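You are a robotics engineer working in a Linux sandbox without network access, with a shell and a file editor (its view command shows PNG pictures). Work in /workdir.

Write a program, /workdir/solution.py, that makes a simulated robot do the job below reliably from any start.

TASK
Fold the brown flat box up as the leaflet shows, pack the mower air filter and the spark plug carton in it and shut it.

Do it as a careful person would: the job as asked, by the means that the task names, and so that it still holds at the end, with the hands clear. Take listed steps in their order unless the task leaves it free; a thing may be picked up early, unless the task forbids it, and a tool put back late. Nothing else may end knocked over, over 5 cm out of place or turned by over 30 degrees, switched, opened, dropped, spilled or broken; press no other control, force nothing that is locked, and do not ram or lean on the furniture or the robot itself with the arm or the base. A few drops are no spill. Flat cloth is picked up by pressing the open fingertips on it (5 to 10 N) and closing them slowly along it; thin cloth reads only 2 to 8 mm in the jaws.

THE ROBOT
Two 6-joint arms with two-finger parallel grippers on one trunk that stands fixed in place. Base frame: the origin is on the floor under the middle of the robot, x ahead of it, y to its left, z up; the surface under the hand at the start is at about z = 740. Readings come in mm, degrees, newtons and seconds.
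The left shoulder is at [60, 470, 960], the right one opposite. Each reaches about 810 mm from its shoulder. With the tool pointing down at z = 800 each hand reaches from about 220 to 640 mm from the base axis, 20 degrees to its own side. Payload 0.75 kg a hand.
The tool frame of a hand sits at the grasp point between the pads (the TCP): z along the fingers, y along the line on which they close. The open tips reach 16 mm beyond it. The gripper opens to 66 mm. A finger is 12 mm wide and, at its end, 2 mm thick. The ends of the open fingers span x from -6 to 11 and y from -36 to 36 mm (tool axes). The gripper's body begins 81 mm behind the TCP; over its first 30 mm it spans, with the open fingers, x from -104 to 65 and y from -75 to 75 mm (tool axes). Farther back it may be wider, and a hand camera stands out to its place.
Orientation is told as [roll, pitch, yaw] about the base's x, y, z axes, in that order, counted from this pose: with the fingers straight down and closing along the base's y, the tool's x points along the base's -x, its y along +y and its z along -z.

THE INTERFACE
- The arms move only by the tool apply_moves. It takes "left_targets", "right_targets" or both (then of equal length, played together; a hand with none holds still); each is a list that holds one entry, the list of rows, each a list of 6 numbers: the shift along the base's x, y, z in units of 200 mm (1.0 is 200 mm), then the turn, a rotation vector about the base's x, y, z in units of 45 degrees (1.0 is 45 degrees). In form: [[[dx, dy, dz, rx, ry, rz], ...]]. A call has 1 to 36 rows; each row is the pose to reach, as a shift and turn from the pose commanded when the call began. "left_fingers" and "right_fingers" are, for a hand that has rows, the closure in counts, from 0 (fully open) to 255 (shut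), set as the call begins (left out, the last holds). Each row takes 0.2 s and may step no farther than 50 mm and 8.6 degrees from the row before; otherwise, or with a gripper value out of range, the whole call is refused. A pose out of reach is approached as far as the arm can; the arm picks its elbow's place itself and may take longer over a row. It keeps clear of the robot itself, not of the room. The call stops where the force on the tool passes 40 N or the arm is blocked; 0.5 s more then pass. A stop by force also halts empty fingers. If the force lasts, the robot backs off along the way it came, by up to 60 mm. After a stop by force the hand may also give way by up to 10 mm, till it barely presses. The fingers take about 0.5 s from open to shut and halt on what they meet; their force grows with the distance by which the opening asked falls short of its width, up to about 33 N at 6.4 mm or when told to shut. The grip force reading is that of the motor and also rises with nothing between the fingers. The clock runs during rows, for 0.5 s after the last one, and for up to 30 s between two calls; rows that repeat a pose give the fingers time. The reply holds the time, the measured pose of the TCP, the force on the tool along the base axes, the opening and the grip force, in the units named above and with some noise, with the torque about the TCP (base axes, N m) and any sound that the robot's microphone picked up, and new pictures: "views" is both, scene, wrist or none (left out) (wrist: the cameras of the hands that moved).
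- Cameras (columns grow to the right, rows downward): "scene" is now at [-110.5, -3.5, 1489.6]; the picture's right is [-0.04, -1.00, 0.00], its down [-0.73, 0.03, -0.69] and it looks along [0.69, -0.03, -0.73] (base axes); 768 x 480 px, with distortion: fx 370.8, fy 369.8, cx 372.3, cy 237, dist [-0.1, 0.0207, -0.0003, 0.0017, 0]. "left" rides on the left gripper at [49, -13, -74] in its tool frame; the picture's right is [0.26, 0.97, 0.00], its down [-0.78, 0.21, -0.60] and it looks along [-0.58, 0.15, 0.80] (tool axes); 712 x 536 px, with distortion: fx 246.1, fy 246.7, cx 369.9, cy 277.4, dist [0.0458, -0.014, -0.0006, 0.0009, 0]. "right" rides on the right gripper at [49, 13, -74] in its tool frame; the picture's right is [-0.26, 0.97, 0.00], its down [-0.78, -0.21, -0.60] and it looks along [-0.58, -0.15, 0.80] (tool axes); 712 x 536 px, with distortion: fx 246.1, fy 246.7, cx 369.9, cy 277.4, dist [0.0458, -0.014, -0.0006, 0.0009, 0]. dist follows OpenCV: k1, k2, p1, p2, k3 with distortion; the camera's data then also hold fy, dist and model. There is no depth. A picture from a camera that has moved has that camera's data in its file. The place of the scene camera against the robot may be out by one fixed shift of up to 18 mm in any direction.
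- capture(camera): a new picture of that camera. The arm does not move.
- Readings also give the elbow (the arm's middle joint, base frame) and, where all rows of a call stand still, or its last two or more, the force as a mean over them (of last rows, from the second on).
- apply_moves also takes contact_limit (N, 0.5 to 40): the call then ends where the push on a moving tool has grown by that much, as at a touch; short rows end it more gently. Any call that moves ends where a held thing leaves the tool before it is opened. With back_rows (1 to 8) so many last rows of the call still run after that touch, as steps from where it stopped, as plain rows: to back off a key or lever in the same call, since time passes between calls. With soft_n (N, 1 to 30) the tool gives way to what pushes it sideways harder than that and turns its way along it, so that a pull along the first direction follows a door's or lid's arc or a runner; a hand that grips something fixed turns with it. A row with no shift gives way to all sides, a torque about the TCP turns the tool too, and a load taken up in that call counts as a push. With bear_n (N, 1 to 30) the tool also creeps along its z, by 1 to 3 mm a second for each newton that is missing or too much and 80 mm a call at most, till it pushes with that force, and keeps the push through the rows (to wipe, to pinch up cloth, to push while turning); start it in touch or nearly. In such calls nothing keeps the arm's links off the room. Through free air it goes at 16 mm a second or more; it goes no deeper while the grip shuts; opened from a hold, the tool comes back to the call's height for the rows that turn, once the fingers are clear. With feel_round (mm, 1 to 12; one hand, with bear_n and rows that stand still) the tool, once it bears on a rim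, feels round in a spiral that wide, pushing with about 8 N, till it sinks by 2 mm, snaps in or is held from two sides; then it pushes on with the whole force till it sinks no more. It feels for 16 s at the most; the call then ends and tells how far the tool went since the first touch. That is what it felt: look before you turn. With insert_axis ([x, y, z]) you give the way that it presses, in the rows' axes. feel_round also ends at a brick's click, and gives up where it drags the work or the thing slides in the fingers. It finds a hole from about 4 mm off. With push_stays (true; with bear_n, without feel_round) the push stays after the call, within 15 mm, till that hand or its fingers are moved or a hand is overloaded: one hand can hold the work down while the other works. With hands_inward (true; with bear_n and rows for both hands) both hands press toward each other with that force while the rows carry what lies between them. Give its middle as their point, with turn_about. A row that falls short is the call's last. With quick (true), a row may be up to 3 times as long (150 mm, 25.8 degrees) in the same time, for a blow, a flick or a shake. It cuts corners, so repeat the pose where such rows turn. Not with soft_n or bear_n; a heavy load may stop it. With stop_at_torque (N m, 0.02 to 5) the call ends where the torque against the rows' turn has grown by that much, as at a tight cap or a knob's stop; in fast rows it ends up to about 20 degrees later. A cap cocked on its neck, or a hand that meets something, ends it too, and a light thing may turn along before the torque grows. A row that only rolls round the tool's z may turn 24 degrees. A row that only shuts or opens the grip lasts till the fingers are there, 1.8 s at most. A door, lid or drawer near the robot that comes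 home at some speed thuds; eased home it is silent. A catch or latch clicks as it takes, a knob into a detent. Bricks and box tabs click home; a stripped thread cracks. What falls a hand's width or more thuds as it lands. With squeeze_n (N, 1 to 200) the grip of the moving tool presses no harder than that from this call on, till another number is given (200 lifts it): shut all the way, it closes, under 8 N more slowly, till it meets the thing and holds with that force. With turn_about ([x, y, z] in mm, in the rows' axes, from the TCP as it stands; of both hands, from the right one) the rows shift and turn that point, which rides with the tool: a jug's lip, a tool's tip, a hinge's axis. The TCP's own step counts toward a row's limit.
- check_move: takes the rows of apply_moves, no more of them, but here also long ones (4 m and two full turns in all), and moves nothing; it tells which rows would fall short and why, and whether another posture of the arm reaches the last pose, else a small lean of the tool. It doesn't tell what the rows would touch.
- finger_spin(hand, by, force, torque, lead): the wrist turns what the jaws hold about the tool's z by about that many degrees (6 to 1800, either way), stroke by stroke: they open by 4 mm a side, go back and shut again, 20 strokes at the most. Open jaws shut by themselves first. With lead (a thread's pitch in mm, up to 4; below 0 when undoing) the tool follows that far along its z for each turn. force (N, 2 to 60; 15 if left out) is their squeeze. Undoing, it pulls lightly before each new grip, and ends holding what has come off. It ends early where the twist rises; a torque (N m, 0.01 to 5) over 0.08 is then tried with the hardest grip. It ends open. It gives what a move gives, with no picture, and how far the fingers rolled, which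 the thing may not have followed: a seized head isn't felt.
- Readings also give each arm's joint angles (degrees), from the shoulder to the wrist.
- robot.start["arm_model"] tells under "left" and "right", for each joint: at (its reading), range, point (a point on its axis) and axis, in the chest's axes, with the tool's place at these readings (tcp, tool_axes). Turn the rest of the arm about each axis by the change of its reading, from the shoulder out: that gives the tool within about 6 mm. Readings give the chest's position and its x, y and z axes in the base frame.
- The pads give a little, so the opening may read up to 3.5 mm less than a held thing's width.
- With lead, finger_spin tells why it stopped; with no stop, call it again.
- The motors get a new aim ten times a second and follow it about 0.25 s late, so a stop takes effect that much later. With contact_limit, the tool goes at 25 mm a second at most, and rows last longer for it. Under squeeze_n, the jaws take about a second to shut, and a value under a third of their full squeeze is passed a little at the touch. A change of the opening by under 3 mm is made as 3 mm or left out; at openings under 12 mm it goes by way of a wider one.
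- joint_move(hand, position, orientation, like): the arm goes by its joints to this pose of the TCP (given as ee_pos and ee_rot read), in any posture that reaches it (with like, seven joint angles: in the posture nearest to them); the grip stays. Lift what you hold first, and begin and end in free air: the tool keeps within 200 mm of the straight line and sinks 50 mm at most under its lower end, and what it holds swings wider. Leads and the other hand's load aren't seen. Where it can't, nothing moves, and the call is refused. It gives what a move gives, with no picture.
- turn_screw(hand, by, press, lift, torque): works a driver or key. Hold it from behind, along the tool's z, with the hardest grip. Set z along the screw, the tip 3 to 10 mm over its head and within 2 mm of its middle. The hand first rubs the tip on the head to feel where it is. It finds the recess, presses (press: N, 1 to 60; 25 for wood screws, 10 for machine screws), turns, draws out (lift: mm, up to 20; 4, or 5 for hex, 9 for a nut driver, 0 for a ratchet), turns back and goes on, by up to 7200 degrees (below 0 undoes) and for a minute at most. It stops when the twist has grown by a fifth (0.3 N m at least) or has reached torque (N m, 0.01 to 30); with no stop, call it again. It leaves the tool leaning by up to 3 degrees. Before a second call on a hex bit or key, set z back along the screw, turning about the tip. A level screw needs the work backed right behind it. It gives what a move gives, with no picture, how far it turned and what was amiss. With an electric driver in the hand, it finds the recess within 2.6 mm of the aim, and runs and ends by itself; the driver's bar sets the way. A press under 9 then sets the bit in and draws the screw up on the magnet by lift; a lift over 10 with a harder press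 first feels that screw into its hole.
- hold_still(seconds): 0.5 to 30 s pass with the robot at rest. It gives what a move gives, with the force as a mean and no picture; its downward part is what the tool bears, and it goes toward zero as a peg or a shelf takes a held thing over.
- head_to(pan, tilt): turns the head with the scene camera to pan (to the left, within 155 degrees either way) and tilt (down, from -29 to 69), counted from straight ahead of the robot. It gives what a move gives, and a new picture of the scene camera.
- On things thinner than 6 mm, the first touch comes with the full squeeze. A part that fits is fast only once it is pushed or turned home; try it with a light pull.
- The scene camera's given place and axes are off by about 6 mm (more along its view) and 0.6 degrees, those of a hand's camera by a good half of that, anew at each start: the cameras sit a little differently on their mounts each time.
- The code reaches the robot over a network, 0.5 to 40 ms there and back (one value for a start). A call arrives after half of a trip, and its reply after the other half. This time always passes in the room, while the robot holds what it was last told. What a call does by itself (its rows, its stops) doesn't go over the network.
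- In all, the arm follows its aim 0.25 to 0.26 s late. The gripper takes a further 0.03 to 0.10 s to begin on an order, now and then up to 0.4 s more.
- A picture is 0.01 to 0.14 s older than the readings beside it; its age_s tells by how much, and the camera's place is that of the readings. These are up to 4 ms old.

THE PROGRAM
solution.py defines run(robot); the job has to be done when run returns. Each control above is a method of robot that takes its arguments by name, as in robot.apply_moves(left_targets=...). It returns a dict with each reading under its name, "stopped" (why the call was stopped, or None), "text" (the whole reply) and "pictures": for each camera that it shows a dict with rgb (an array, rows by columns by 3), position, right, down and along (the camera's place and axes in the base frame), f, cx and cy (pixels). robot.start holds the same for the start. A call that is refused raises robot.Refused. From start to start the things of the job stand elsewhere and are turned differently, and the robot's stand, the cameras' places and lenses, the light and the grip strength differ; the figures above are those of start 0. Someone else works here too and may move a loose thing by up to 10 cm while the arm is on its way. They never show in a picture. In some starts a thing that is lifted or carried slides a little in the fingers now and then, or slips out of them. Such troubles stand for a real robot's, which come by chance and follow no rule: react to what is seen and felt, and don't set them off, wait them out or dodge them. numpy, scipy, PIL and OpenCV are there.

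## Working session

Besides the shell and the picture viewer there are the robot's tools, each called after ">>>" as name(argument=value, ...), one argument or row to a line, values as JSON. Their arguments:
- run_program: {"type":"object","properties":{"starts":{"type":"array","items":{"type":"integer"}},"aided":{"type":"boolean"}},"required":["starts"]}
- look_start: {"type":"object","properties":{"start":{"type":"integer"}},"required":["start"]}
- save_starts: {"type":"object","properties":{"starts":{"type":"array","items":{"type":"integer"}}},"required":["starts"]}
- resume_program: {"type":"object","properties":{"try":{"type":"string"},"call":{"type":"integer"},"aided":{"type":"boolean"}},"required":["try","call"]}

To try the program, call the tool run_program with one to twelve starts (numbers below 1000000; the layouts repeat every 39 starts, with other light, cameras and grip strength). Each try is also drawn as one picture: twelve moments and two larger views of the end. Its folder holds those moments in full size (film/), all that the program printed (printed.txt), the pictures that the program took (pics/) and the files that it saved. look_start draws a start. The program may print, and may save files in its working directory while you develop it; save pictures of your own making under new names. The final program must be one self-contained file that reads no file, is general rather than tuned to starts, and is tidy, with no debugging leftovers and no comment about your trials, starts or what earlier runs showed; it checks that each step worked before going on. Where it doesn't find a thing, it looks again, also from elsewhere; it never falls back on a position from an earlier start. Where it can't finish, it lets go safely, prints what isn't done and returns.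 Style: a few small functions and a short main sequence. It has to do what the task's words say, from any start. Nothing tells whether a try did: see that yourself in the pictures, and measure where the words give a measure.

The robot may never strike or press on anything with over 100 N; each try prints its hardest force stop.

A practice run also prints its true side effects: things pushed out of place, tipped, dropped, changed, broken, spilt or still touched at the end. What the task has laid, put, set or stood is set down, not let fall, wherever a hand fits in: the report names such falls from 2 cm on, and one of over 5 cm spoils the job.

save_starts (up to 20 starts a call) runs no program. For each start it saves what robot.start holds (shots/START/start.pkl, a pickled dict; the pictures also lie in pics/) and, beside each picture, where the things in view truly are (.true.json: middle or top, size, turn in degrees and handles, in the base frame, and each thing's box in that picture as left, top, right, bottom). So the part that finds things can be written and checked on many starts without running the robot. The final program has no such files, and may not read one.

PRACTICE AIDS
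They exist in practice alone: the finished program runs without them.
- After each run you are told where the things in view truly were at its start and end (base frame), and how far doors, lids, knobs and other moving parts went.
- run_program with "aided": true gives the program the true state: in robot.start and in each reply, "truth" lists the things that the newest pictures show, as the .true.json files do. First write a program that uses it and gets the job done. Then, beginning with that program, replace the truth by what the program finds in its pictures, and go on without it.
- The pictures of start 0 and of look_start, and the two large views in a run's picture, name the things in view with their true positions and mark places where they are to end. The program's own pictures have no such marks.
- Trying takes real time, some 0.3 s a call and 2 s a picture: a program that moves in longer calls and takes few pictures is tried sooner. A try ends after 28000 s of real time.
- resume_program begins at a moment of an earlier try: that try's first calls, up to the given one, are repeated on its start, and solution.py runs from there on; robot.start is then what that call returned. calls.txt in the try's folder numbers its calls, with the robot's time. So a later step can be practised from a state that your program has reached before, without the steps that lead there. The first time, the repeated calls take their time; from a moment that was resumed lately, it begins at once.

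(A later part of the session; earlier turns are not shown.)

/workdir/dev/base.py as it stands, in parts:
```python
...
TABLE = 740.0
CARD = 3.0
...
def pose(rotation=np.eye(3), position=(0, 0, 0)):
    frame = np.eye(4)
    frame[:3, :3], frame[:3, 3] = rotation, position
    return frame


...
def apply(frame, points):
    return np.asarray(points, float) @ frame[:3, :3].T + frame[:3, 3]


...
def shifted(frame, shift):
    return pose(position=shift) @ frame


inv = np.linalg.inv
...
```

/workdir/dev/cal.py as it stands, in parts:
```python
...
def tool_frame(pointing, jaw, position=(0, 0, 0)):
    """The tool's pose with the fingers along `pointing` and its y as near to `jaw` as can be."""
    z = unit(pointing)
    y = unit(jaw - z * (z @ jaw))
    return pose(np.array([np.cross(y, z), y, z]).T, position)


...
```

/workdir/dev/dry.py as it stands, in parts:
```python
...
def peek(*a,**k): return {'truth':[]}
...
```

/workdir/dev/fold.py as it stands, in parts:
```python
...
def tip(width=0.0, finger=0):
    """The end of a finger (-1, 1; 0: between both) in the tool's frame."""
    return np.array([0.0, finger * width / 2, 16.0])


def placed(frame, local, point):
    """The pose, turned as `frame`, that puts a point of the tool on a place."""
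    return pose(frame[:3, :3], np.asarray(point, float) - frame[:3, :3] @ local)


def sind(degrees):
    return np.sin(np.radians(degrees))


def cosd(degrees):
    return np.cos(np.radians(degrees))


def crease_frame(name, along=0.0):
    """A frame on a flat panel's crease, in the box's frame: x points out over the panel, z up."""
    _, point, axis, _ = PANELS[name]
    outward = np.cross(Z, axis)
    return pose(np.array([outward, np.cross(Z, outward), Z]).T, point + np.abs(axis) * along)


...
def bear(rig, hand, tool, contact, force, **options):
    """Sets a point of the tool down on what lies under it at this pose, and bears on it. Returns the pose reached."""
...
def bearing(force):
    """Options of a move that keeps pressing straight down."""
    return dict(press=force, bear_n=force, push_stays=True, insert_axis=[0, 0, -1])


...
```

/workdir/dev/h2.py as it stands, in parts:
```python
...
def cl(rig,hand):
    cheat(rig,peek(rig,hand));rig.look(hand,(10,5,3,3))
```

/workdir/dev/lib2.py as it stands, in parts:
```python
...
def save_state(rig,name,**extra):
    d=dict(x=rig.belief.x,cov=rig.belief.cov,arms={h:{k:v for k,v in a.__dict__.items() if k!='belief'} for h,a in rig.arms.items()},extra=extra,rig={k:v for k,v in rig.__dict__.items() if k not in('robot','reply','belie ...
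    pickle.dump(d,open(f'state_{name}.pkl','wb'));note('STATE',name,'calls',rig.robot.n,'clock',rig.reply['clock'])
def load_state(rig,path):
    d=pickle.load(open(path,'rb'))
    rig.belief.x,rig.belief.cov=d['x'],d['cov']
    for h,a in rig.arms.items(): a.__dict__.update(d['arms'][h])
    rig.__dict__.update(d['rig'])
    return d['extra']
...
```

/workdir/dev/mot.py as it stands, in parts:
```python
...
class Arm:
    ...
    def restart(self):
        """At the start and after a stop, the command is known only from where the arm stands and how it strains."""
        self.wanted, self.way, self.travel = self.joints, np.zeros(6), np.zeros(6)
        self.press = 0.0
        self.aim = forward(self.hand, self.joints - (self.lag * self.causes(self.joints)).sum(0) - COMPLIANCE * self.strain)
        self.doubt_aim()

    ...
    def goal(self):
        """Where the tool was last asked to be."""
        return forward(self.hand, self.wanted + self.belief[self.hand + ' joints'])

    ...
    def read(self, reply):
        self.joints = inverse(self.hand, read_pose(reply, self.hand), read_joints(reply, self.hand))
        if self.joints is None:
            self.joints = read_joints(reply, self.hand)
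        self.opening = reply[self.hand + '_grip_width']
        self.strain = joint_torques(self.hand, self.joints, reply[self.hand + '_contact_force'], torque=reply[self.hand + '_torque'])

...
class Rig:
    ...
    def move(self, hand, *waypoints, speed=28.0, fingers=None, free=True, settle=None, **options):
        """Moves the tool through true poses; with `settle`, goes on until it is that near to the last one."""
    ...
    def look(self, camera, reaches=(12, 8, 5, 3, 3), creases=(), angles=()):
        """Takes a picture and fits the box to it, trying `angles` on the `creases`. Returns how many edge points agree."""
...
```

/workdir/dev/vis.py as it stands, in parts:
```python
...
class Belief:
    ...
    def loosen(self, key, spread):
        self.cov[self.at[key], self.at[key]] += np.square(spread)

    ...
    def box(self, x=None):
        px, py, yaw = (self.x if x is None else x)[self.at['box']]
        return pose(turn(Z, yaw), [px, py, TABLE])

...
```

```bash
cd /workdir && cat dev/vis.py
```

```text
# ---------------------------------------------------------------- seeing

class View:
    """An undistorted picture, with the camera's pose as it was read."""

    def __init__(self, picture):
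        self.matrix = np.array([[picture['f'], 0, picture['cx']],
                                [0, picture.get('fy', picture['f']), picture['cy']], [0, 0, 1]])
        rgb, dist = np.ascontiguousarray(picture['rgb']), np.array(picture.get('dist', np.zeros(5)), float)
        self.rgb = cv2.GaussianBlur(cv2.undistort(rgb, self.matrix, dist).astype(np.float32), (0, 0), 0.7)
        axes = np.array([picture['right'], picture['down'], picture['along']], float).T
        self.pose = pose(Rotation.from_matrix(axes).as_matrix(), picture['position'])

    def pixels(self, points):
        """Pixels of points that are given in the camera's frame."""
        image = points @ self.matrix.T
        return image[..., :2] / np.maximum(image[..., 2:], 1.0)

    def colours(self, pixels):
        pixels = pixels.astype(np.float32)
        return cv2.remap(self.rgb, pixels[..., 0], pixels[..., 1], cv2.INTER_LINEAR)

    def on_level(self, pixels, height, camera=None):
        """Where the rays through these pixels meet a level plane."""
        camera = self.pose if camera is None else camera
        pixels = np.asarray(pixels, float)
        rays = np.concatenate([pixels, np.ones_like(pixels[..., :1])], -1) @ inv(self.matrix).T @ camera[:3, :3].T
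        return camera[:3, 3] + rays * ((height - camera[2, 3]) / np.minimum(rays[..., 2:], -1e-3))


def warmth(rgb):
    """Above zero on brown card, below zero on the blue table."""
    return (rgb[..., 0] - rgb[..., 2]) / (rgb.sum(-1) + 30)


def inside(outline, points):
    """Which points lie inside a polygon."""
    a, b = outline, np.roll(outline, -1, 0)
    x, y = points[:, :1], points[:, 1:2]
    crossing = (a[:, 1] > y) != (b[:, 1] > y)
    cut = a[:, 0] + (y - a[:, 1]) * (b[:, 0] - a[:, 0]) / (b[:, 1] - a[:, 1] + 1e-12)
    return (crossing & (x < cut)).sum(1) % 2 == 1


def first_hits(frames, eye, points):
    """For the rays from the eye through the points: the first panel met (-1: none) and how far past the point."""
    nearest, panel = np.full(len(points), np.inf), np.full(len(points), -1)
    lengths = np.linalg.norm(points - eye, axis=1)
    for index, (name, (_, _, _, outline)) in enumerate(PANELS.items()):
        back = inv(frames[name])
        origin = apply(back, eye)
        rays = apply(back, points) - origin
        for level in (0.0, CARD):
            share = (level - origin[2]) / (rays[:, 2] + 1e-12)
            past = (share - 1) * lengths
            hit = (share > 0) & (past < nearest) & inside(outline, origin[:2] + rays[:, :2] * share[:, None])
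            nearest[hit], panel[hit] = past[hit], index
    return panel, nearest


def edge_samples(spacing=5.0):
    """Points along all panels' edges in the flat box: panel index, point, outward normal."""
    owners, points, normals = [], [], []
    for index, (_, _, _, outline) in enumerate(PANELS.values()):
        for a, b in zip(outline, np.roll(outline, -1, 0)):
            count = int(np.linalg.norm(b - a) / spacing)
            along = unit(b - a)
            for share in (np.arange(count) + 0.5) / max(count, 1):
                owners.append(index)
                points.append([*(a + (b - a) * share), CARD / 2])
                normals.append([along[1], -along[0], 0])
    return np.array(owners), np.array(points), np.array(normals)


EDGE_OWNER, EDGE_POINT, EDGE_NORMAL = edge_samples()
NAMES = list(PANELS)


def carried_by(creases):
    """The panels that move with these creases."""
    moved = list(creases)
    for name, (parent, *_) in PANELS.items():
        if parent in moved and name not in moved:
            moved.append(name)
    return moved


def visible_edges(view, camera, folds):
    """The edge points that a camera (pose in the box's frame) sees: their panel, their place on the flat box,
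    their outward direction in the picture, and the panel that lies behind them (-1: none)."""
    frames = panel_frames(folds)
    stack = np.array([frames[name] for name in NAMES])[EDGE_OWNER]
    points = np.einsum('nij,nj->ni', stack[:, :3, :3], EDGE_POINT) + stack[:, :3, 3]
    outward, face = np.einsum('nij,nj->ni', stack[:, :3, :3], EDGE_NORMAL), stack[:, :3, 2]
    eye, back = camera[:3, 3], inv(camera)
    along = np.cross(face, outward)
    across = unit(np.cross(along, points - eye))
    across *= np.sign((across * outward).sum(1, keepdims=True))
    lift = np.sign((across * face).sum(1, keepdims=True)) * CARD / 2
    points = points + face * lift
    seen = apply(back, points)
    pixels = view.pixels(seen)
    step = view.pixels(apply(back, points + along)) - pixels
    normals = unit(step[:, ::-1] * [1, -1] + 1e-9)
    normals *= np.sign(((view.pixels(apply(back, points + across)) - pixels) * normals).sum(1, keepdims=True))
    margin = across * np.maximum(2.0, 2.5 * seen[:, 2:] / view.matrix[0, 0])
    front, front_past = first_hits(frames, eye, points - margin)
    behind, behind_past = first_hits(frames, eye, points + margin)
    height, width = view.rgb.shape[:2]
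    good = ((seen[:, 2] > 25) & (pixels > 3).all(1) & (pixels < [width - 4, height - 4]).all(1)
            & (front == EDGE_OWNER) & (behind != EDGE_OWNER) & (behind_past > -2))
    return EDGE_OWNER[good], (EDGE_POINT + Z * lift)[good], normals[good], behind[good], behind_past[good]


def place_edges(owners, flat, folds):
    frames = panel_frames(folds)
    stack = np.array([frames[name] for name in NAMES])[owners]
    return np.einsum('nij,nj->ni', stack[:, :3, :3], flat) + stack[:, :3, 3]


def find_outline(view, pixels, normals, reach):
    """How far along each normal the card ends and the blue table begins (nan where that is not seen)."""
    offsets = np.arange(-reach - 5, reach + 6.0)
    rgb = view.colours(pixels[:, None] + normals[:, None] * offsets[:, None])
    warm, light = warmth(rgb), rgb.sum(-1)
    signal = rgb[..., 0] - rgb[..., 2]
    slope = signal[:, 4:-6] - signal[:, 6:-4]
    likely = ((warm[:, 2:-8] > 0.04) & (warm[:, 8:-2] < -0.02) & (light[:, 2:-8] > 110) & (light[:, 10:] > 110))
    score = np.where(likely, slope / (1 + (offsets[5:-5] / reach) ** 2), 0)
    return np.where(score.max(1) > 4, peak(slope, score.argmax(1)) - reach, np.nan)


def outline_score(view, camera, folds):
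    """How well a picture shows card just inside, and the table just outside, the outline of a box folded like this."""
    owners, flat, normals, behind, _ = visible_edges(view, camera, folds)
    pixels = view.pixels(apply(inv(camera), place_edges(owners, flat, folds)))
    if not len(pixels):
        return 0.0
    rgb = view.colours(pixels[:, None] + normals[:, None] * np.array([-3.0, 3.0])[:, None])
    card, table = (warmth(rgb) > 0.04) & (rgb.sum(-1) > 70), (warmth(rgb) < -0.02) & (rgb.sum(-1) > 110)
    wrong = table[:, 0] | np.where(behind < 0, card[:, 1], table[:, 1])
    return float((card[:, 0] & table[:, 1] & (behind < 0)).sum() - wrong.sum())


def peak(slope, best):
    """Sub-pixel place of each row's maximum near the column `best`."""
    rows, best = np.arange(len(best)), np.clip(best, 1, slope.shape[1] - 2)
    low, top, high = slope[rows, best - 1], slope[rows, best], slope[rows, best + 1]
    return best + np.clip(0.5 * (high - low) / np.maximum(2 * top - low - high, 1e-3), -1, 1)


def finger_outline():
    """Points on the open fingertips' outline in the tool's frame, with the outline's direction and outer side."""
    points = []
    for s in (1, -1):
        points += [([x, s * 33, 16], X, Z) for x in np.linspace(0.8, 6.8, 6)]
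        for d in np.linspace(4, 28, 9):
            points.append(([-1.2 - 0.18 * d, s * 33, 16 - d], [-0.18, 0, -1], -X))
            points.append(([8.85 + 0.2 * d, s * (34 + 0.42 * d), 16 - d], [0.2, s * 0.42, -1], X + s * Y))
    return np.array(points, float).transpose(1, 0, 2)


def mount_shift(view, mount):
    """How far a hand camera sits from its nominal mount, from where it sees the open fingertips; None if unclear."""
    points, along, outward = finger_outline()

    def pixels(shift, extra=0):
        return view.pixels(apply(inv(mount), points + extra - shift))

    shift = np.zeros(3)
    for reach in (22, 14, 8, 4, 4):
        start = pixels(shift)
        normals = unit((pixels(shift, along) - start)[:, ::-1] * [1, -1])
        normals *= np.sign(((pixels(shift, outward) - start) * normals).sum(1, keepdims=True))
        light = view.colours(start[:, None] + normals[:, None] * np.arange(-reach - 1, reach + 2.0)[:, None]).sum(-1)
        slope = light[:, 2:] - light[:, :-2]
        best = (slope / (light[:, 1:-1] + 100)).argmax(1)
        target = start + normals * (peak(slope, best) - reach)[:, None]
        fit = least_squares(lambda x: np.r_[((pixels(x) - target) * normals).sum(1), x / 6], shift, loss='soft_l1')
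        shift = fit.x
    return shift if np.median(np.abs(fit.fun)) < 1.3 else None


def table_map(view, camera, cell=4.0):
    """The picture as a plan of the table, and the base x, y of each of its cells."""
    grid = np.stack(np.meshgrid(np.arange(60, 800, cell), np.arange(-520, 700, cell), indexing='ij'), -1)
    points = np.concatenate([grid, np.full_like(grid[..., :1], TABLE + CARD)], -1)
    return view.colours(view.pixels(apply(inv(camera), points))), grid


def find_flat_box(view, cell=4.0, half=85):
    """Rough x, y and turn of the flat box in a picture, or None."""
    rgb, grid = table_map(view, view.pose, cell)
    warm, lit = warmth(rgb), rgb.sum(-1) > 150
    evidence = (lit & (warm > 0.06)).astype(np.float32) - (lit & (warm < -0.03))
    evidence = np.pad(evidence, half)
    best = (-np.inf,)
    for yaw in range(-180, 180, 3):
        shape = np.zeros((2 * half + 1,) * 2, np.uint8)
        for _, _, _, outline in PANELS.values():
            corners = outline @ turn(Z, yaw)[:2, :2].T / cell + half
            cv2.fillPoly(shape, [np.round(corners[:, ::-1]).astype(np.int32)], 1)
        stencil = 2.0 * shape - cv2.dilate(shape, np.ones((7, 7), np.uint8))
        score = cv2.matchTemplate(evidence, stencil.astype(np.float32), cv2.TM_CCORR) / shape.sum()
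        if score.max() > best[0]:
            best = (score.max(), *grid[np.unravel_index(score.argmax(), score.shape)], yaw)
    return np.array(best[1:]) if best[0] > 0.45 else None


class Belief:
    """A Kalman filter over what is only roughly known: the joints' zero errors, the cameras' mounts,
    the box's place on the table and the angles of its creases."""

    SPREAD = {'left joints': [1.2] * 3 + [3.0] * 3, 'left mount': [3.0] * 3 + [0.25] * 3,
              'right joints': [1.2] * 3 + [3.0] * 3, 'right mount': [3.0] * 3 + [0.25] * 3,
              'scene mount': [12.0] * 3 + [0.6] * 3, 'jitter': [0.6] * 3 + [0.15] * 3, 'box': [20.0, 20.0, 4.0],
              **{name: [1e-3] for name in NAMES[1:]}}

    def __init__(self):
        ends = np.cumsum([len(spread) for spread in self.SPREAD.values()])
        self.at = {key: np.arange(end - len(spread), end) for (key, spread), end in zip(self.SPREAD.items(), ends)}
        self.x = np.zeros(ends[-1])
        self.cov = np.diag(np.concatenate(list(self.SPREAD.values())) ** 2)

    def __getitem__(self, key):
        values = self.x[self.at[key]]
        return values[0] if len(values) == 1 else values

    def expect(self, key, value, spread):
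        """Replaces what is known about a quantity."""
        at = self.at[key]
        self.x[at] = value
        self.cov[at, :] = self.cov[:, at] = 0
        self.cov[at, at] = np.square(spread)

    def loosen(self, key, spread):
        self.cov[self.at[key], self.at[key]] += np.square(spread)

    def doubt(self, key):
        return np.sqrt(self.cov[self.at[key], self.at[key]])

    def box(self, x=None):
        px, py, yaw = (self.x if x is None else x)[self.at['box']]
        return pose(turn(Z, yaw), [px, py, TABLE])

    def folds(self, x=None):
        return {name: (self.x if x is None else x)[self.at[name][0]] for name in NAMES[1:]}

    def camera(self, name, view, reply, x=None):
        """The true pose of the camera that took a picture."""
        x = self.x if x is None else x
        error = x[self.at[name + ' mount']] + x[self.at['jitter']] * (name != 'scene')
        error = pose(from_rotvec(error[3:]), error[:3])
        if name == 'scene':
            return view.pose @ error
        tool = read_pose(reply, name)
        joints = inverse(name, tool, read_joints(reply, name))
        return forward(name, joints + x[self.at[name + ' joints']]) @ error @ inv(tool) @ view.pose

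    def scan(self, name, view, reply, creases, angles):
        """Tries these angles on the creases, and expects the one that suits the picture best."""
        camera = inv(self.box()) @ self.camera(name, view, reply)
        scores = [outline_score(view, camera, {**self.folds(), **dict.fromkeys(creases, angle)}) for angle in angles]
        scores = np.convolve(np.pad(scores, 1, 'edge'), [0.2, 0.6, 0.2], 'valid')
        note('scan', creases, *[f'{a:.0f}:{s:.0f}' for a, s in zip(angles, scores - scores.max()) if s > -12])
        for crease in creases:
            self.expect(crease, angles[scores.argmax()], 3.0)

    def update(self, name, view, reply, reaches=(12, 8, 5, 3, 3), skip=()):
        """Fits the box's edges, but for the panels in `skip`, to a picture. Returns how many edge points agree."""
        self.expect('jitter', 0.0, self.SPREAD['jitter'])
        prior, x = inv(self.cov), self.x.copy()
        keys = [key for key in self.at if key.split()[0] not in {'left', 'right', 'scene'} - {name}]
        free = [i for key in keys for i in self.at[key] if self.cov[i, i] > 1e-4]

        def in_box(x):
            return inv(self.box(x)) @ self.camera(name, view, reply, x)

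        def predicted(x):
            return view.pixels(apply(inv(in_box(x)), place_edges(owners, flat, self.folds(x))))

        for reach in reaches:
            owners, flat, normals, behind, _ = visible_edges(view, in_box(x), self.folds(x))
            if len(owners) < 10:
                return 0
            pixels = predicted(x)
            offset = np.where((behind < 0) & ~np.isin(owners, [NAMES.index(panel) for panel in skip]), find_outline(view, pixels, normals, reach), np.nan)
            found = ~np.isnan(offset)
            owners, flat, normals, pixels, offset = owners[found], flat[found], normals[found], pixels[found], offset[found]
            if len(owners) < 10:
                return 0
            slopes = np.zeros((len(owners), len(x)))
            for i in free:
                slopes[:, i] = ((predicted(x + np.eye(len(x))[i] * 0.01) - pixels) * normals).sum(1) / 0.01
            step = np.zeros(len(x))
            for scale in reach / np.array([1.0, 2, 3, 4, 5]):
                error = offset - slopes @ step
                weight = 1 / (1 + (error / scale) ** 2) ** 2 / (scale + 1) ** 2
                information = prior + slopes.T @ (slopes * weight[:, None])
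                step = np.linalg.solve(information, slopes.T @ (weight * offset) + prior @ (self.x - x))
            x = x + step
        self.x, self.cov = x, inv(information)
        self.last = (view, in_box(x), int((np.abs(error) < 1).sum()), len(found), float(np.sqrt(np.mean(np.minimum(error ** 2, 4)))))
        return int((np.abs(error) < 1).sum())
```

```bash
cd /workdir && cat dev/cal.py dev/fold.py dev/h2.py dev/lib2.py dev/e13.py dev/e14.py dev/b.sh dev/l.sh dev/v.py dev/dry.py
```

```text
# ---------------------------------------------------------------- getting to know the arms

def tool_frame(pointing, jaw, position=(0, 0, 0)):
    """The tool's pose with the fingers along `pointing` and its y as near to `jaw` as can be."""
    z = unit(pointing)
    y = unit(jaw - z * (z @ jaw))
    return pose(np.array([np.cross(y, z), y, z]).T, position)


def park(hand):
    return pose(TOOL_DOWN, [340, 400 * SIDE[hand], 1000])


def survey_poses(rig, hand):
    """Tool poses of varied lean and roll from which the hand's camera sees the flat box."""
    arm, middle = rig.arms[hand], apply(rig.belief.box(), [0, 20 + 50 * SIDE[hand], 0])
    heading = unit((middle - shoulder(hand)) * [1, 1, 0])
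    across = np.cross(Z, heading)
    poses = []
    for lean, swing, roll in ((10, 0, 20), (45, 25, -50), (20, -25, 70), (35, 0, 0), (5, 15, -20)):
        pointing = turn(heading, swing * SIDE[hand]) @ turn(across, -lean) @ -Z
        frame = tool_frame(pointing, turn(Z, roll * SIDE[hand]) @ across)
        sight = frame[:3, :3] @ unit([-0.25, 0, 1])
        place = middle - sight * 130 / -sight[2]
        place[0] = np.clip(place[0], 290 + 120 * pointing[0], 440)
        for _ in range(40):
            joints = inverse(hand, shifted(frame, place))
            if joints is not None and joints[2] > 40:
                break
            place = place + unit((shoulder(hand) - place) * [0.3, 1, 0]) * 10
        poses.append(shifted(frame, place))
    return poses


def survey(rig):
    """Finds the flat box and learns the arms' and cameras' errors from it."""
    belief = rig.belief
    for hand in SIDE:
        view = View(rig.robot.start['pictures'][hand])
        shift = mount_shift(view, inv(read_pose(rig.robot.start, hand)) @ view.pose)
        belief.expect(hand + ' mount', [*shift, 0, 0, 0], [0.7, 0.7, 1.0, 0.25, 0.25, 0.25])
    rig.play({hand: arm.solve(sample(arm.goal(), [park(hand)], 28)) for hand, arm in rig.arms.items()})
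    reply = rig.robot.head_to(pan=3, tilt=54)
    belief.expect('box', find_flat_box(View(reply['pictures']['scene'])), [20, 20, 4])
    belief.update('scene', View(reply['pictures']['scene']), reply)
    for hand in SIDE:
        for count, tool in enumerate(survey_poses(rig, hand)):
            try:
                rig.move(hand, tool)
            except Trouble:
                note('skip')
                continue
            rig.look(hand, (40, 25, 12, 6, 3, 3) if count < 3 else (12, 6, 3, 3))
        note(hand, belief[hand + ' joints'], belief.doubt(hand + ' joints'), belief[hand + ' mount'], *rig.arms[hand].lag)
        rig.move(hand, park(hand))


# ---------------------------------------------------------------- folding

def tip(width=0.0, finger=0):
    """The end of a finger (-1, 1; 0: between both) in the tool's frame."""
    return np.array([0.0, finger * width / 2, 16.0])


def placed(frame, local, point):
    """The pose, turned as `frame`, that puts a point of the tool on a place."""
    return pose(frame[:3, :3], np.asarray(point, float) - frame[:3, :3] @ local)


def sind(degrees):
    return np.sin(np.radians(degrees))


def cosd(degrees):
    return np.cos(np.radians(degrees))


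def crease_frame(name, along=0.0):
    """A frame on a flat panel's crease, in the box's frame: x points out over the panel, z up."""
    _, point, axis, _ = PANELS[name]
    outward = np.cross(Z, axis)
    return pose(np.array([outward, np.cross(Z, outward), Z]).T, point + np.abs(axis) * along)


def panel_width(name):
    return apply(inv(crease_frame(name)), np.c_[PANELS[name][3], np.zeros(len(PANELS[name][3]))])[:, 0].max()


def bear(rig, hand, tool, contact, force, **options):
    """Sets a point of the tool down on what lies under it at this pose, and bears on it. Returns the pose reached."""
    arm = rig.arms[hand]
    arm.contact = contact
    rig.move(hand, tool, speed=3, free=False)
    rig.move(hand, tool, press=force, **options)
    tool = shifted(tool, Z * (apply(arm.tool(), contact) - apply(tool, contact))[2])
    return tool


def bearing(force):
    """Options of a move that keeps pressing straight down."""
    return dict(press=force, bear_n=force, push_stays=True, insert_axis=[0, 0, -1])


def let_up(rig, hand, **options):
    """Ends a press."""
    arm = rig.arms[hand]
    rig.play({hand: [arm.wanted] * 7}, free=False, bear_n=1, insert_axis=[0, 0, -1], push_stays=True, **options)
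    arm.restart()


def watch(rig, hand, creases=(), angles=(), spread=(6, 6, 2)):
    rig.belief.loosen('box', spread)
    return rig.look(hand, (28, 16, 9, 5, 3), creases, angles)


def pinch(rig, hand, name, along, flip, width, angle, inset, top, squeeze, hold, nut=None):
    arm = rig.arms[hand]
    crease = rig.C = rig.belief.box() @ crease_frame(name, along)
    span = inset + width * cosd(angle) + CARD / 2 * sind(angle)
    opening = np.clip(span + 6, inset + 14, 66)
    tilt, level, force = -2.8 if angle < 5 else -1.0, CARD / 2 + 0.3, 24

    def at(lean, opening, back=0.0, lift=0.0):
        frame = tool_frame([sind(lean), 0, -cosd(lean)], flip * X)
        return crease @ placed(frame, tip(opening + 4, -flip), [-inset - 2 - back, 0, level + lift])
    rig.move(hand, at(tilt, opening, lift=max(25, width * sind(angle) + 15)), fingers=opening)
    rig.move(hand, at(tilt, opening, lift=6), settle=2.0)
    contact = tip(opening + 4, -flip)
    level = apply(inv(crease) @ bear(rig, hand, at(tilt, opening), contact, force), contact)[2]
    rig.move(hand, at(tilt, span), fingers=0, squeeze_n=squeeze, speed=1, **bearing(force))
    lean = tilt
    for following in np.linspace(0, top, int(top / 16) + 1)[1:]:
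        arm.contact = tip(arm.opening + 4, -flip)
        rig.move(hand, *[at(a, arm.opening, 0.1 * a) for a in np.linspace(lean, following, 4)[1:]], speed=6, **bearing(force))
        lean = following
        peek(rig, hand, f'lean {lean:.0f}')
    if nut:
        rig.move(hand, at(lean, arm.opening, 0.1 * lean), fingers=0, squeeze_n=nut, **bearing(force))
        peek(rig, hand, 'nut')
    rig.robot.hold_still(seconds=hold)
    peek(rig, hand, 'held')
    pressed = apply(arm.tool(), tip(arm.opening + 4, -flip))
    return pressed


def release(rig, hand):
    arm = rig.arms[hand]
    let_up(rig, hand, fingers={hand: min(66, arm.opening + 4)})
    told(rig, hand)
    tool = arm.tool()
    upright = pose(tool_frame(-Z, tool[:3, 1])[:3, :3], tool[:3, 3] * [1, 1, 0] + Z * (TABLE + 100))
    rig.move(hand, shifted(tool, Z * 12 - tool[:3, 2] * 40), upright, fingers=66 if arm.opening > 20 else 30)

def relook(rig,hand,loosen={},box=(8,8,2)):
    rig.belief.loosen('box',box)
    for k,(v,s) in loosen.items(): rig.belief.expect(k,v,s)
    return rig.look(hand,(30,18,10,5,3,3))
def cheat(rig,o=None,box=True):
    """set crease angles (and rough box pose) from truth (dev)"""
    o=o or peek(rig,'scene')
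    for t in o['truth']:
        if t['name'][15:] in TN: rig.belief.expect(TN[t['name'][15:]],t['now'],1.0 if abs(t['now'])>2 else 1e-3)
        if t['name']=='brown flat box' and box: rig.belief.expect('box',[*t['centre'][:2],t['yaw']],[3,3,1])
    return o
def cl(rig,hand):
    cheat(rig,peek(rig,hand));rig.look(hand,(10,5,3,3))

import pickle,os
np.set_printoptions(precision=1,suppress=True,linewidth=220)
LOG=[];KD=[]
def told(rig,hand):
    arm=rig.arms[hand];C=getattr(rig,'C',None)
    if C is None: C=rig.belief.box()
    T=inv(C)@arm.tool();G=inv(C)@arm.goal()
    tips=apply(T,[[0,-arm.opening/2,16],[0,arm.opening/2,16]])
    note(hand[0],'tips',*(tips if arm.opening>1 else tips[:1]),'z',(T[:3,2]*57.3).round(1),'err',(T-G)[:3,3],'P',round(arm.press),'F',(np.array(rig.reply[hand+'_contact_force'])@C[:3,:3]).round(),'w',arm.opening,rig.reply[hand+'_grasp_force'],'t',rig.reply['clock'])
TXT=open('log.txt','w')
def note(*a):
    print(*a,file=TXT); TXT.flush()
TN={'right side':'side+','left side':'side-','front wall':'front','wall top':'rim','inner wall':'inner','back wall':'back','lid':'lid','lid flap':'flap',
 'right front ear':'front ear+','left front ear':'front ear-','right back ear':'back ear+','left back ear':'back ear-','right lid wing':'wing+','left lid wing':'wing-'}
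def tru(o):
    f={TN[t['name'][15:]]:t['now'] for t in o.get('truth',[]) if t['name'][15:] in TN}
    b=[t for t in o.get('truth',[]) if t['name']=='brown flat box']
    return (f"{b[0]['centre']} {b[0]['yaw']:.0f} t{b[0]['tilt']} " if b else '')+' '.join(f'{k}={f[k]:.1f}' for k in NAMES if k in f and abs(f[k])>0.7)
def keep_look(rig,camera,reply,before,agreed):
    b=rig.belief
    LOG.append(dict(camera=camera,reply=reply,before=before,after=(b.x.copy(),b.cov.copy())))
    note('LOOK',len(LOG)-1,camera,agreed,b.last[3:] if agreed else '',b['box'],' '.join(f'{k}={v:.0f}' for k,v in b.folds().items() if abs(v)>0.7),'| TRUE',tru(reply))
def peek(rig,camera='scene',tag=''):
    o={**rig.reply,**rig.robot.capture(camera=camera)};b=rig.belief
    LOG.append(dict(camera=camera,reply=o,before=(b.x.copy(),b.cov.copy()),after=(b.x.copy(),b.cov.copy())))
    note('PEEK',len(LOG)-1,tag,o['clock'],tru(o))
    return o
def dump():
    pickle.dump(LOG,open('log.pkl','wb'));pickle.dump(KD,open('kd.pkl','wb'))
def save_state(rig,name,**extra):
    d=dict(x=rig.belief.x,cov=rig.belief.cov,arms={h:{k:v for k,v in a.__dict__.items() if k!='belief'} for h,a in rig.arms.items()},extra=extra,rig={k:v for k,v in rig.__dict__.items() if k not in('robot','reply','belief','arms')})
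    pickle.dump(d,open(f'state_{name}.pkl','wb'));note('STATE',name,'calls',rig.robot.n,'clock',rig.reply['clock'])
def load_state(rig,path):
    d=pickle.load(open(path,'rb'))
    rig.belief.x,rig.belief.cov=d['x'],d['cov']
    for h,a in rig.arms.items(): a.__dict__.update(d['arms'][h])
    rig.__dict__.update(d['rig'])
    return d['extra']
class Counted:
    def __init__(s,r): s.r=r;s.n=0;s.start=r.start;s.Refused=r.Refused
    def __getattr__(s,k):
        f=getattr(s.r,k)
        def g(*a,**kw):
            s.n+=1;return f(*a,**kw)
        return g
def run(robot):
    import traceback
    rig=Rig(Counted(robot))
    try: main(rig)
    except Exception: note(traceback.format_exc())
    dump()
def main(rig):
    load_state(rig,'/workdir/runs/022_start4/state_a.pkl')
    for k in range(5):
        a=rig.belief['side+']
        if a<8: pinch(rig,'left','side+',0,1,49.2,a,11,18,16,15)
        else: pinch(rig,'left','side+',0,1,49.2,a,min(20,59-49.2*cosd(a)),50,13,20,22)
        w=rig.arms['left'].opening
        if w<12: save_state(rig,'grip')
        release(rig,'left')
        watch(rig,'left',['side+'],np.arange(0,100,3.))
        if w<12 and a>8: break
    save_state(rig,'b')
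def main(rig):
    load_state(rig,'/workdir/runs/022_start4/state_a.pkl')
    B=rig.belief.box();arm=rig.arms['left'];h='left'
    def F(): return np.array(rig.reply['left_contact_force'])
    def mean():
        o=rig.robot.hold_still(seconds=1);return np.array(o['left_contact_force']),o['left_grasp_force']
    for where,z in (([0,60],3),([175,160],0)):
        G=B@placed(tool_frame(-Z,X),tip(),[*where,z])
        rig.move(h,shifted(G,Z*50),fingers=66);rig.move(h,shifted(G,Z*5),settle=1.5)
        G=bear(rig,h,G,tip(),26)
        for w in (55,44,55,66):
            rig.move(h,G,press=26,fingers=w,squeeze_n=200);note('mean',w,*mean())
        rig.move(h,shifted(G,Z*50))
    G=B@placed(tool_frame(-Z,X),tip(),[0,60,3])
    rig.move(h,shifted(G,Z*50),fingers=0);rig.move(h,shifted(G,Z*8))
    for P in (0,26):
        if P: G=bear(rig,h,G,tip(),P)
        for d in ([0,30],[0,0],[30,0],[0,0]):
            rig.move(h,shifted(G,[*d,0 if P else 8]),press=P,speed=3);note('drag',P,d,F(),*mean())
            if P: peek(rig,h)
    rig.move(h,shifted(G,Z*50))
#!/bin/bash
cd /workdir/dev; cat base.py vis.py mot.py cal.py $(for f in "$@"; do echo $f.py; done) lib2.py > ../solution.py; python3 -c "compile(open('/workdir/solution.py').read(),'s','exec')"
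cd /workdir; cut -c1-${2:-230} $(ls -d runs/*|tail -1)/log.txt | tail -n ${1:-60}
# v.py [run] idx...  : pictures of LOG entries with belief overlay (prefix r = raw)
from dbg import *
import glob
a=sys.argv[1:]
run=sorted(glob.glob('runs/*'))[-1]
if a[0].startswith('runs'): run=a.pop(0)
L=pickle.load(open(run+'/log.pkl','rb'))
ims=[]
for k in a:
    e=L[int(k.lstrip('r'))];b=Belief();b.x,b.cov=e['after'];o=e['reply'];c=e['camera'];v=View(o['pictures'][c])
    C=inv(b.box())@b.camera(c,v,o);sc=2 if c=='scene' else 1
    im=cv2.resize(np.clip(v.rgb[...,::-1],0,255).astype(np.uint8),None,fx=sc,fy=sc,interpolation=cv2.INTER_CUBIC) if k[0]=='r' else overlay(v,C,b.folds(),sc)
    if c=='scene':
        u,w=(v.pixels(apply(inv(C),[0,50,30]))*sc).astype(int);u=np.clip(u-356,0,im.shape[1]-712);w=np.clip(w-300,0,im.shape[0]-536);im=im[w:w+536,u:u+712].copy()
    cv2.putText(im,k,(5,25),0,0.8,(0,0,255),2);ims.append(im)
sheet(ims,cols=int(os.environ.get('C',min(len(ims),3))),sc=float(os.environ.get('S',0.75 if len(ims)>2 else 1)))
# dry run of solution.py against an ideal kinematic robot (no pictures): finds exceptions and reach trouble
import sys,os,numpy as np,pickle
os.chdir('/workdir/tmp');src=open('/workdir/solution.py').read();exec(src)
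class Fake:
    class Refused(Exception): pass
    def __init__(s): s.start=pickle.load(open('/workdir/shots/4/start.pkl','rb'))
    def __getattr__(s,k): return lambda *a,**kw: {**s.start,'stopped':None,'text':'','truth':[]}
def play(self,courses,fingers=None,free=True,press=0,**o):
    for h,c in courses.items():
        self.arms[h].rows(c,press);self.arms[h].joints=c[-1]
        if fingers and h in fingers: self.arms[h].opening=fingers[h] or self.arms[h].opening
    return True
Rig.play=play;Rig.look=lambda *a,**k:100
def raw(rig,hand,motions,fingers=None,**o):
    a=rig.arms[hand];c=a.solve([m@a.tool() for m in motions])
    if c is None: raise Trouble('raw')
    a.joints=a.wanted=c[-1]
def peek(*a,**k): return {'truth':[]}
def probe(*a): return ''
def note(*a):
    if 'Traceback' in str(a[0]): print(*a)
run(Fake());print('dry ok')
```

View /workdir/start0/pics/000_scene.png

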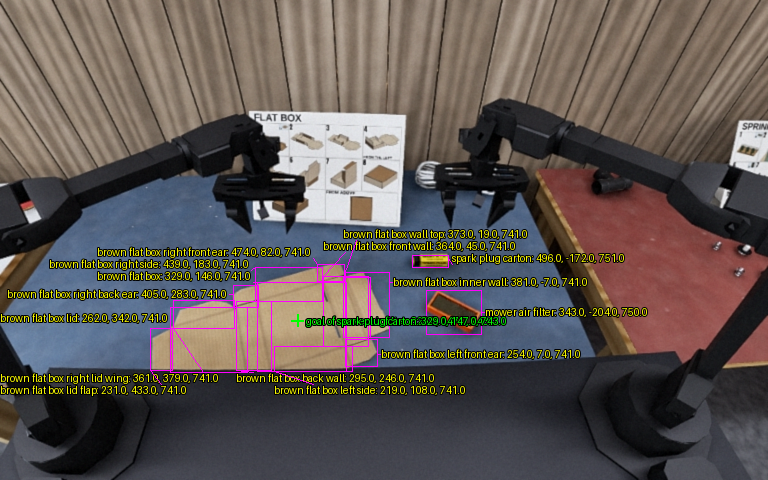

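>>> resume_program(
  try="runs/022_start4",
  call=34,
  aided=true,
)

```text
start 4: the program ran to its end; ended at 189 s after 51 calls; force stops 0; side effects: none; picture: runs/028_start4/film.png
truly, at the start (base frame, mm): brown flat box middle [303.0, 89.0, 741.0], turned 20.0 degrees; mower air filter middle [387.0, -162.0, 750.0], turned -9.0 degrees; brown flat box inside top [302.0, 91.0, 743.0], turned 20.0 degrees; spark plug carton middle [323.0, -303.0, 751.0], turned -81.0 degrees; brown flat box right side middle [412.0, 129.0, 741.0], turned to 0.0 degrees (shut 90.0, open 0.0); brown flat box front wall middle [340.0, -11.0, 741.0], turned to -0.0 degrees (shut 90.0, open 0.0); brown flat box wall top middle [349.0, -37.0, 741.0], turned to -0.0 degrees (shut 90.0, open 0.0); brown flat box right front ear middle [449.0, 28.0, 741.0], turned to -0.0 degrees (shut 90.0, open 0.0); brown flat box back wall middle [266.0, 189.0, 741.0], turned to -0.0 degrees (shut 90.0, open 0.0); brown flat box inner wall middle [359.0, -62.0, 741.0], turned to -0.0 degrees (shut 90.0, open 0.0); brown flat box left side middle [194.0, 49.0, 741.0], turned to 0.0 degrees (shut 90.0, open 0.0); brown flat box right back ear middle [375.0, 228.0, 741.0], turned to 0.0 degrees (shut 90.0, open 0.0); brown flat box left front ear middle [231.0, -52.0, 741.0], turned to -0.0 degrees (shut 90.0, open 0.0); leaflet middle [635.0, 157.0, 873.0], turned -86.0 degrees; brown flat box lid middle [231.0, 284.0, 741.0], turned to -0.0 degrees (shut 90.0, open 0.0); brown flat box right lid wing middle [330.0, 323.0, 741.0], turned to 0.0 degrees (shut 90.0, open 0.0)
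truly, at the end (base frame, mm): brown flat box middle [242.0, 143.0, 741.0], turned 20.0 degrees; mower air filter middle [387.0, -162.0, 750.0], turned -9.0 degrees; brown flat box inside top [241.0, 145.0, 743.0], turned 20.0 degrees; spark plug carton middle [323.0, -303.0, 751.0], turned -81.0 degrees; brown flat box right side middle [351.0, 183.0, 746.0], turned to 9.9 degrees (shut 90.0, open 0.0); brown flat box right front ear middle [387.0, 82.0, 746.0], turned to -0.0 degrees (shut 90.0, open 0.0); brown flat box right back ear middle [315.0, 282.0, 746.0], turned to 0.4 degrees (shut 90.0, open 0.0); brown flat box front wall middle [278.0, 43.0, 742.0], turned to 0.1 degrees (shut 90.0, open 0.0); brown flat box back wall middle [206.0, 243.0, 742.0], turned to 0.0 degrees (shut 90.0, open 0.0); brown flat box wall top middle [288.0, 17.0, 742.0], turned to -0.0 degrees (shut 90.0, open 0.0); brown flat box inner wall middle [297.0, -9.0, 742.0], turned to -0.0 degrees (shut 90.0, open 0.0); brown flat box right lid wing middle [270.0, 377.0, 742.0], turned to 0.9 degrees (shut 90.0, open 0.0); leaflet middle [635.0, 157.0, 873.0], turned -86.0 degrees; brown flat box lid middle [171.0, 338.0, 742.0], turned to -0.1 degrees (shut 90.0, open 0.0); brown flat box left side middle [133.0, 104.0, 742.0], turned to 0.2 degrees (shut 90.0, open 0.0); brown flat box left front ear middle [170.0, 3.0, 742.0], turned to 0.5 degrees (shut 90.0, open 0.0)
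truly, parts that move: brown flat box right side turns from 90 (shut) to 0 (open) degrees: 0 at the start, 0 to 62.9 on the way, 9.9 at the end; brown flat box front wall turns from 90 (shut) to 0 (open) degrees: -0 at the start, -0.1 to 1.2 on the way, 0.1 at the end; brown flat box wall top turns from 90 (shut) to 0 (open) degrees: -0 at the start, -0 to -0 on the way, -0 at the end; brown flat box right front ear turns from 90 (shut) to 0 (open) degrees: -0 at the start, -0.1 to 0.1 on the way, -0 at the end; brown flat box back wall turns from 90 (shut) to 0 (open) degrees: -0 at the start, -0 to 1.9 on the way, 0 at the end; brown flat box inner wall turns from 90 (shut) to 0 (open) degrees: -0 at the start, -0 to -0 on the way, -0 at the end; brown flat box left side turns from 90 (shut) to 0 (open) degrees: 0 at the start, 0 to 0.2 on the way, 0.2 at the end; brown flat box right back ear turns from 90 (shut) to 0 (open) degrees: 0 at the start, -0.1 to 0.6 on the way, 0.4 at the end
```

```bash
cd /workdir && dev/l.sh 90 170
```

```text
l tips [-10.9  -0.3  28.9] [55.1 -0.2 25.8] z [ -2.8  -0.1 -57.2] err [ 0.1 -0.3  2.3] P 0 F [-5.  6.  1.] w 66.1 0.1 t 71.7
l tips [-11.4   0.1   7.7] [54.6  0.1  4.2] z [ -3.    0.1 -57.2] err [-0.3  0.  -0.2] P 0 F [-4.  4.  2.] w 66.1 0.0 t 75.0
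l tips [-11.5  -0.9   3.5] [54.3 -0.7  0.2] z [ -2.9   0.1 -57.2] err [-0.5 -0.8  1.8] P 0 F [-5.  4.  3.] w 65.9 0.1 t 76.1
l tips [-10.4  -0.6   3. ] [54.7 -0.5  0.2] z [ -2.5  -0.1 -57.2] err [ 0.1 -0.5  1.5] P 24 F [ 3. -3. 25.] w 65.2 0.0 t 77.8
l tips [-8.7 -0.5  2.8] [49.4 -0.6  0.4] z [ -2.4  -0.4 -57.2] err [ 1.2 -0.5  0.1] P 24 F [ 6. -9. 15.] w 58.1 14.7 t 79.4
l tips [-8.5  0.1  3.1] [45.3 -0.  21. ] z [ 18.2  -0.2 -54.3] err [ 3.6  0.1 -0.7] P 24 F [ 4. -3. 24.] w 56.7 14.9 t 81.9
PEEK 0 lean 18 81.9 [334.0, 176.0, 741.0] 21 t0 side+=25.8
PEEK 1 held 81.9 [334.0, 176.0, 741.0] 21 t0 side+=25.9
l tips [-13.7  -0.1   3.5] [43.7 -0.  22.5] z [ 18.   -0.2 -54.4] err [0. 0. 0.] P 0 F [ 1. -2. -1.] w 60.5 0.1 t 99.6
l tips [-23.8  -3.   84.2] [42.3 -3.1 84.5] z [  0.2  -0.5 -57.3] err [-0.8 -2.9  1.8] P 0 F [-5.  5.  1.] w 66.1 0.1 t 102.1
scan ['side+'] 6:-6 9:-1 12:0 15:0 18:-0 21:-3 24:-7 27:-11
LOOK 2 left 83 (348, 0.14895522755583607) [329.2 170.5  19.9] side+=11 | TRUE [328.0, 175.0, 742.0] 21 t0 side+=10.3
l tips [-11.4   0.1  28.5] [54.7  0.2 27.2] z [ -1.1  -0.2 -57.3] err [-0.2  0.2  1.7] P 0 F [-4.  5.  1.] w 66.1 0.1 t 104.5
l tips [-10.3  -0.9   9.1] [55.8 -1.   8. ] z [ -1.   -0.4 -57.3] err [ 0.9 -0.8  1.4] P 0 F [ 0. -2.  2.] w 66.1 0.1 t 106.1
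l tips [-11.6   1.3   2.7] [54.4  1.1  1.2] z [ -1.3   0.1 -57.3] err [-0.4  1.2  0.7] P 0 F [-1.  2. 10.] w 66.1 0.0 t 107.2
l tips [-11.4   1.4   2.7] [54.7  1.4  1.4] z [ -1.2   0.1 -57.3] err [-0.2  1.4  0.8] P 24 F [ 3. -4. 25.] w 66.1 0.0 t 108.9
l tips [-11.3   1.4   2.7] [47.4  1.4  1.5] z [ -1.2   0.2 -57.3] err [-0.8  1.3 -0.1] P 24 F [ 5. -7. 17.] w 58.7 11.3 t 110.4
l tips [-11.1   1.7   3. ] [43.3  1.6 19.7] z [ 16.8   0.1 -54.8] err [ 0.4  1.6 -0.4] P 24 F [ 1. -2. 25.] w 56.9 10.5 t 112.7
PEEK 3 lean 17 112.7 [328.0, 175.0, 741.0] 21 t0 side+=33.3
l tips [-4.5  2.   4.2] [34.8  2.2 30.9] z [ 32.2  -0.2 -47.4] err [ 5.6  2.1 -2.1] P 24 F [ 6.  2. 23.] w 47.5 9.7 t 114.9
PEEK 4 lean 33 114.9 [326.0, 175.0, 741.0] 21 t0 side+=47.9
l tips [-2.6  2.3  4.3] [25.6  2.7 39.6] z [ 44.7   0.4 -35.8] err [12.5  2.4 -0.8] P 24 F [ 9.  2. 29.] w 45.2 10.3 t 117.0
PEEK 5 lean 50 117.0 [325.0, 175.0, 741.0] 21 t0 side+=62.5
l tips [-2.5  2.4  4.3] [25.6  2.7 39.5] z [ 44.8   0.4 -35.7] err [13.2  2.4  0. ] P 24 F [10.  1. 31.] w 45.0 17.7 t 118.0
PEEK 6 nut 118.0 [325.0, 175.0, 741.0] 21 t0 side+=62.6
PEEK 7 held 118.0 [324.0, 174.0, 741.0] 21 t0 side+=62.9
l tips [-11.6   2.7   3.4] [18.2  2.2 40.3] z [ 44.6   0.3 -36. ] err [0. 0. 0.] P 0 F [ 4. -4.  5.] w 47.5 0.1 t 140.6
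l tips [-46.2   1.7  81.5] [19.9  0.8 80.7] z [ -0.7  -0.2 -57.3] err [-3.8 -1.1 -1.4] P 0 F [-5.  6.  1.] w 66.1 0.1 t 144.3
scan ['side+'] 99:0
LOOK 8 left 40 (310, 0.8114274866448566) [324.4 164.6  19.1] side+=99 | TRUE [283.0, 158.0, 742.0] 20 t0 side+=34.5
l tips [-19.9  -0.5  66. ] [14.3 -0.4 65.3] z [ -1.1   0.  -57.3] err [ 0.3 -0.4  0.6] P 0 F [-3.  6.  1.] w 34.2 0.0 t 146.4
l tips [-19.5  -1.3   9.1] [14.5 -1.2  8.6] z [ -0.8  -0.3 -57.3] err [ 0.5 -1.2  1.4] P 0 F [ 2. -2.  5.] w 34.0 0.0 t 149.2
l tips [-18.7  -0.9   2.8] [15.1 -0.8  2.3] z [ -0.7  -0.4 -57.3] err [ 1.2 -0.7  1.1] P 0 F [ 1. -2.  7.] w 33.8 0.0 t 150.4
l tips [-18.5  -0.6   2.6] [15.2 -0.5  2.3] z [ -0.7  -0.4 -57.3] err [ 1.3 -0.4  1. ] P 24 F [ 6. -7. 26.] w 33.7 0.0 t 152.2
l tips [-19.4   0.4   2.4] [4.4 0.5 2.3] z [ -0.3  -0.2 -57.3] err [ 5.3  0.5 -0.2] P 24 F [  9. -10.  15.] w 23.8 11.1 t 155.1
l tips [-16.7   0.6   2.7] z [ 16.4   0.3 -54.9] err [-6.4  0.6 -4. ] P 24 F [-6. -2. 27.] w 0.0 14.6 t 157.4
PEEK 9 lean 17 157.4 [286.0, 157.0, 750.0] 21 t6 front=1.2 back=1.6 side+=5.5 wing+=0.9
l tips [-16.7   1.    2.8] z [ 32.3  -0.3 -47.3] err [ 6.7  1.1 -1.1] P 24 F [ 5.  4. 28.] w 0.0 13.7 t 159.8
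PEEK 10 lean 33 159.8 [286.0, 157.0, 750.0] 21 t6 front=1.2 back=1.6 side+=5.5 wing+=0.9
l tips [-17.1   1.3   2.9] z [ 44.2  -0.2 -36.5] err [ 8.5  1.4 -1.4] P 24 F [ 9.  9. 36.] w 0.0 13.9 t 161.9
PEEK 11 lean 50 161.9 [285.0, 157.0, 741.0] 21 t0 front=1.1 wing+=0.9
l tips [-17.2   1.4   2.8] z [ 44.2  -0.2 -36.5] err [ 8.4  1.4 -1.5] P 24 F [ 9.  2. 30.] w 0.0 14.2 t 162.8
PEEK 12 nut 162.8 [285.0, 157.0, 741.0] 21 t0 front=1.1 wing+=0.9
PEEK 13 held 162.8 [284.0, 157.0, 741.0] 21 t0 front=1.1 wing+=0.9
STATE grip calls 48 clock 162.8
l tips [-25.2   1.1   3.3] [-22.8   1.    6.3] z [ 44.5   0.1 -36.1] err [0. 0. 0.] P 0 F [ 1. -3.  1.] w 3.8 0.2 t 185.5
l tips [-54.9   1.5  79.2] [-25.2   0.9  79. ] z [ -0.4   0.6 -57.3] err [-3.5 -0.  -3.4] P 0 F [-4.  5.  1.] w 29.7 0.0 t 189.2
scan ['side+'] 87:-7 90:-6 93:-6 96:-4 99:0
LOOK 14 left 0  [324.4 164.6  19.1] side+=99 | TRUE [242.0, 143.0, 741.0] 20 t0 side+=9.9 wing+=0.9
STATE b calls 51 clock 189.2
```

```bash
cd /workdir && python3 - <<'E'
s=open('dev/fold.py').read()
i=s.index('def let_up')
s=s[:i]+'''def lift_off(rig, hand, height=45.0, **options):
    """Ends a press by going straight up."""
    arm = rig.arms[hand]
    rig.move(hand, shifted(arm.goal(), Z * height), speed=10, free=False, **options)
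    arm.restart()


def watch(rig, hand, creases=(), angles=(), spread=(6, 6, 2)):
    rig.belief.loosen('box', spread)
    return rig.look(hand, (28, 16, 9, 5, 3), creases, angles)


def pinch(rig, hand, name, along, flip, width, angle, inset, top, squeeze, hold, nut=None, force=24):
    arm = rig.arms[hand]
    crease = rig.C = rig.belief.box() @ crease_frame(name, along)
    span = inset + width * cosd(angle) + CARD / 2 * sind(angle)
    opening = np.clip(span + 8, inset + 20, 66)
    tilt, level = -2.8 if angle < 5 else -1.0, CARD / 2 + 0.3

    def at(lean, opening, back=0.0, lift=0.0):
        frame = tool_frame([sind(lean), 0, -cosd(lean)], flip * X)
        return crease @ placed(frame, tip(opening + 4, -flip), [-inset - 2 - back, 0, level + lift])
    rig.move(hand, at(tilt, opening, lift=max(25, width * sind(angle) + 15)), fingers=opening)
    rig.move(hand, at(tilt, opening, lift=6), settle=2.0)
    contact = tip(opening + 4, -flip)
    level = apply(inv(crease) @ bear(rig, hand, at(tilt, opening), contact, force), contact)[2]
    rig.move(hand, at(tilt, span), fingers=0, squeeze_n=squeeze, speed=1, **bearing(force))
    lean = tilt
    for following in np.linspace(0, top, int(top / 16) + 1)[1:]:
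        arm.contact = tip(arm.opening + 4, -flip)
        rig.move(hand, *[at(a, arm.opening, 0.1 * a) for a in np.linspace(lean, following, 4)[1:]], speed=6, **bearing(force))
        lean = following
        peek(rig, hand, f'lean {lean:.0f}')
    if nut:
        rig.move(hand, at(lean, arm.opening, 0.1 * lean), fingers=0, squeeze_n=nut, **bearing(force))
        peek(rig, hand, 'nut')
    rig.robot.hold_still(seconds=hold)
    peek(rig, hand, 'held')


def release(rig, hand, flip):
    """Opens a pinch while its inner fingertip keeps the card down, and lifts off."""
    arm = rig.arms[hand]
    while arm.opening < 63:
        opening = min(66, arm.opening + 16)
        rig.move(hand, shifted(arm.goal(), flip * arm.goal()[:3, 1] * (opening - arm.opening) / 2), fingers=opening, **bearing(10))
    lift_off(rig, hand)
    tool = arm.tool()
    rig.move(hand, pose(tool_frame(-Z, tool[:3, 1])[:3, :3], tool[:3, 3] * [1, 1, 0] + Z * (TABLE + 100)))
'''
open('dev/fold.py','w').write(s)
E
cat > dev/e13.py <<'E'
def main(rig):
    load_state(rig,'/workdir/runs/022_start4/state_a.pkl')
    for k in range(5):
        a=rig.belief['side+']
        if a<8: pinch(rig,'left','side+',0,1,49.2,a,11,18,16,10)
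        else: pinch(rig,'left','side+',0,1,49.2,a,min(25,57-49.2*cosd(a)),52,11,15,22)
        w=rig.arms['left'].opening
        if w<12: save_state(rig,'grip')
        release(rig,'left',1)
        watch(rig,'left',['side+'],np.arange(0,100,3.))
        cl(rig,'left')
        if w<12 and a>8: break
    save_state(rig,'b')
E
dev/b.sh h2 fold e13 && python3 dev/dry.py
```

```text
dry ok
```

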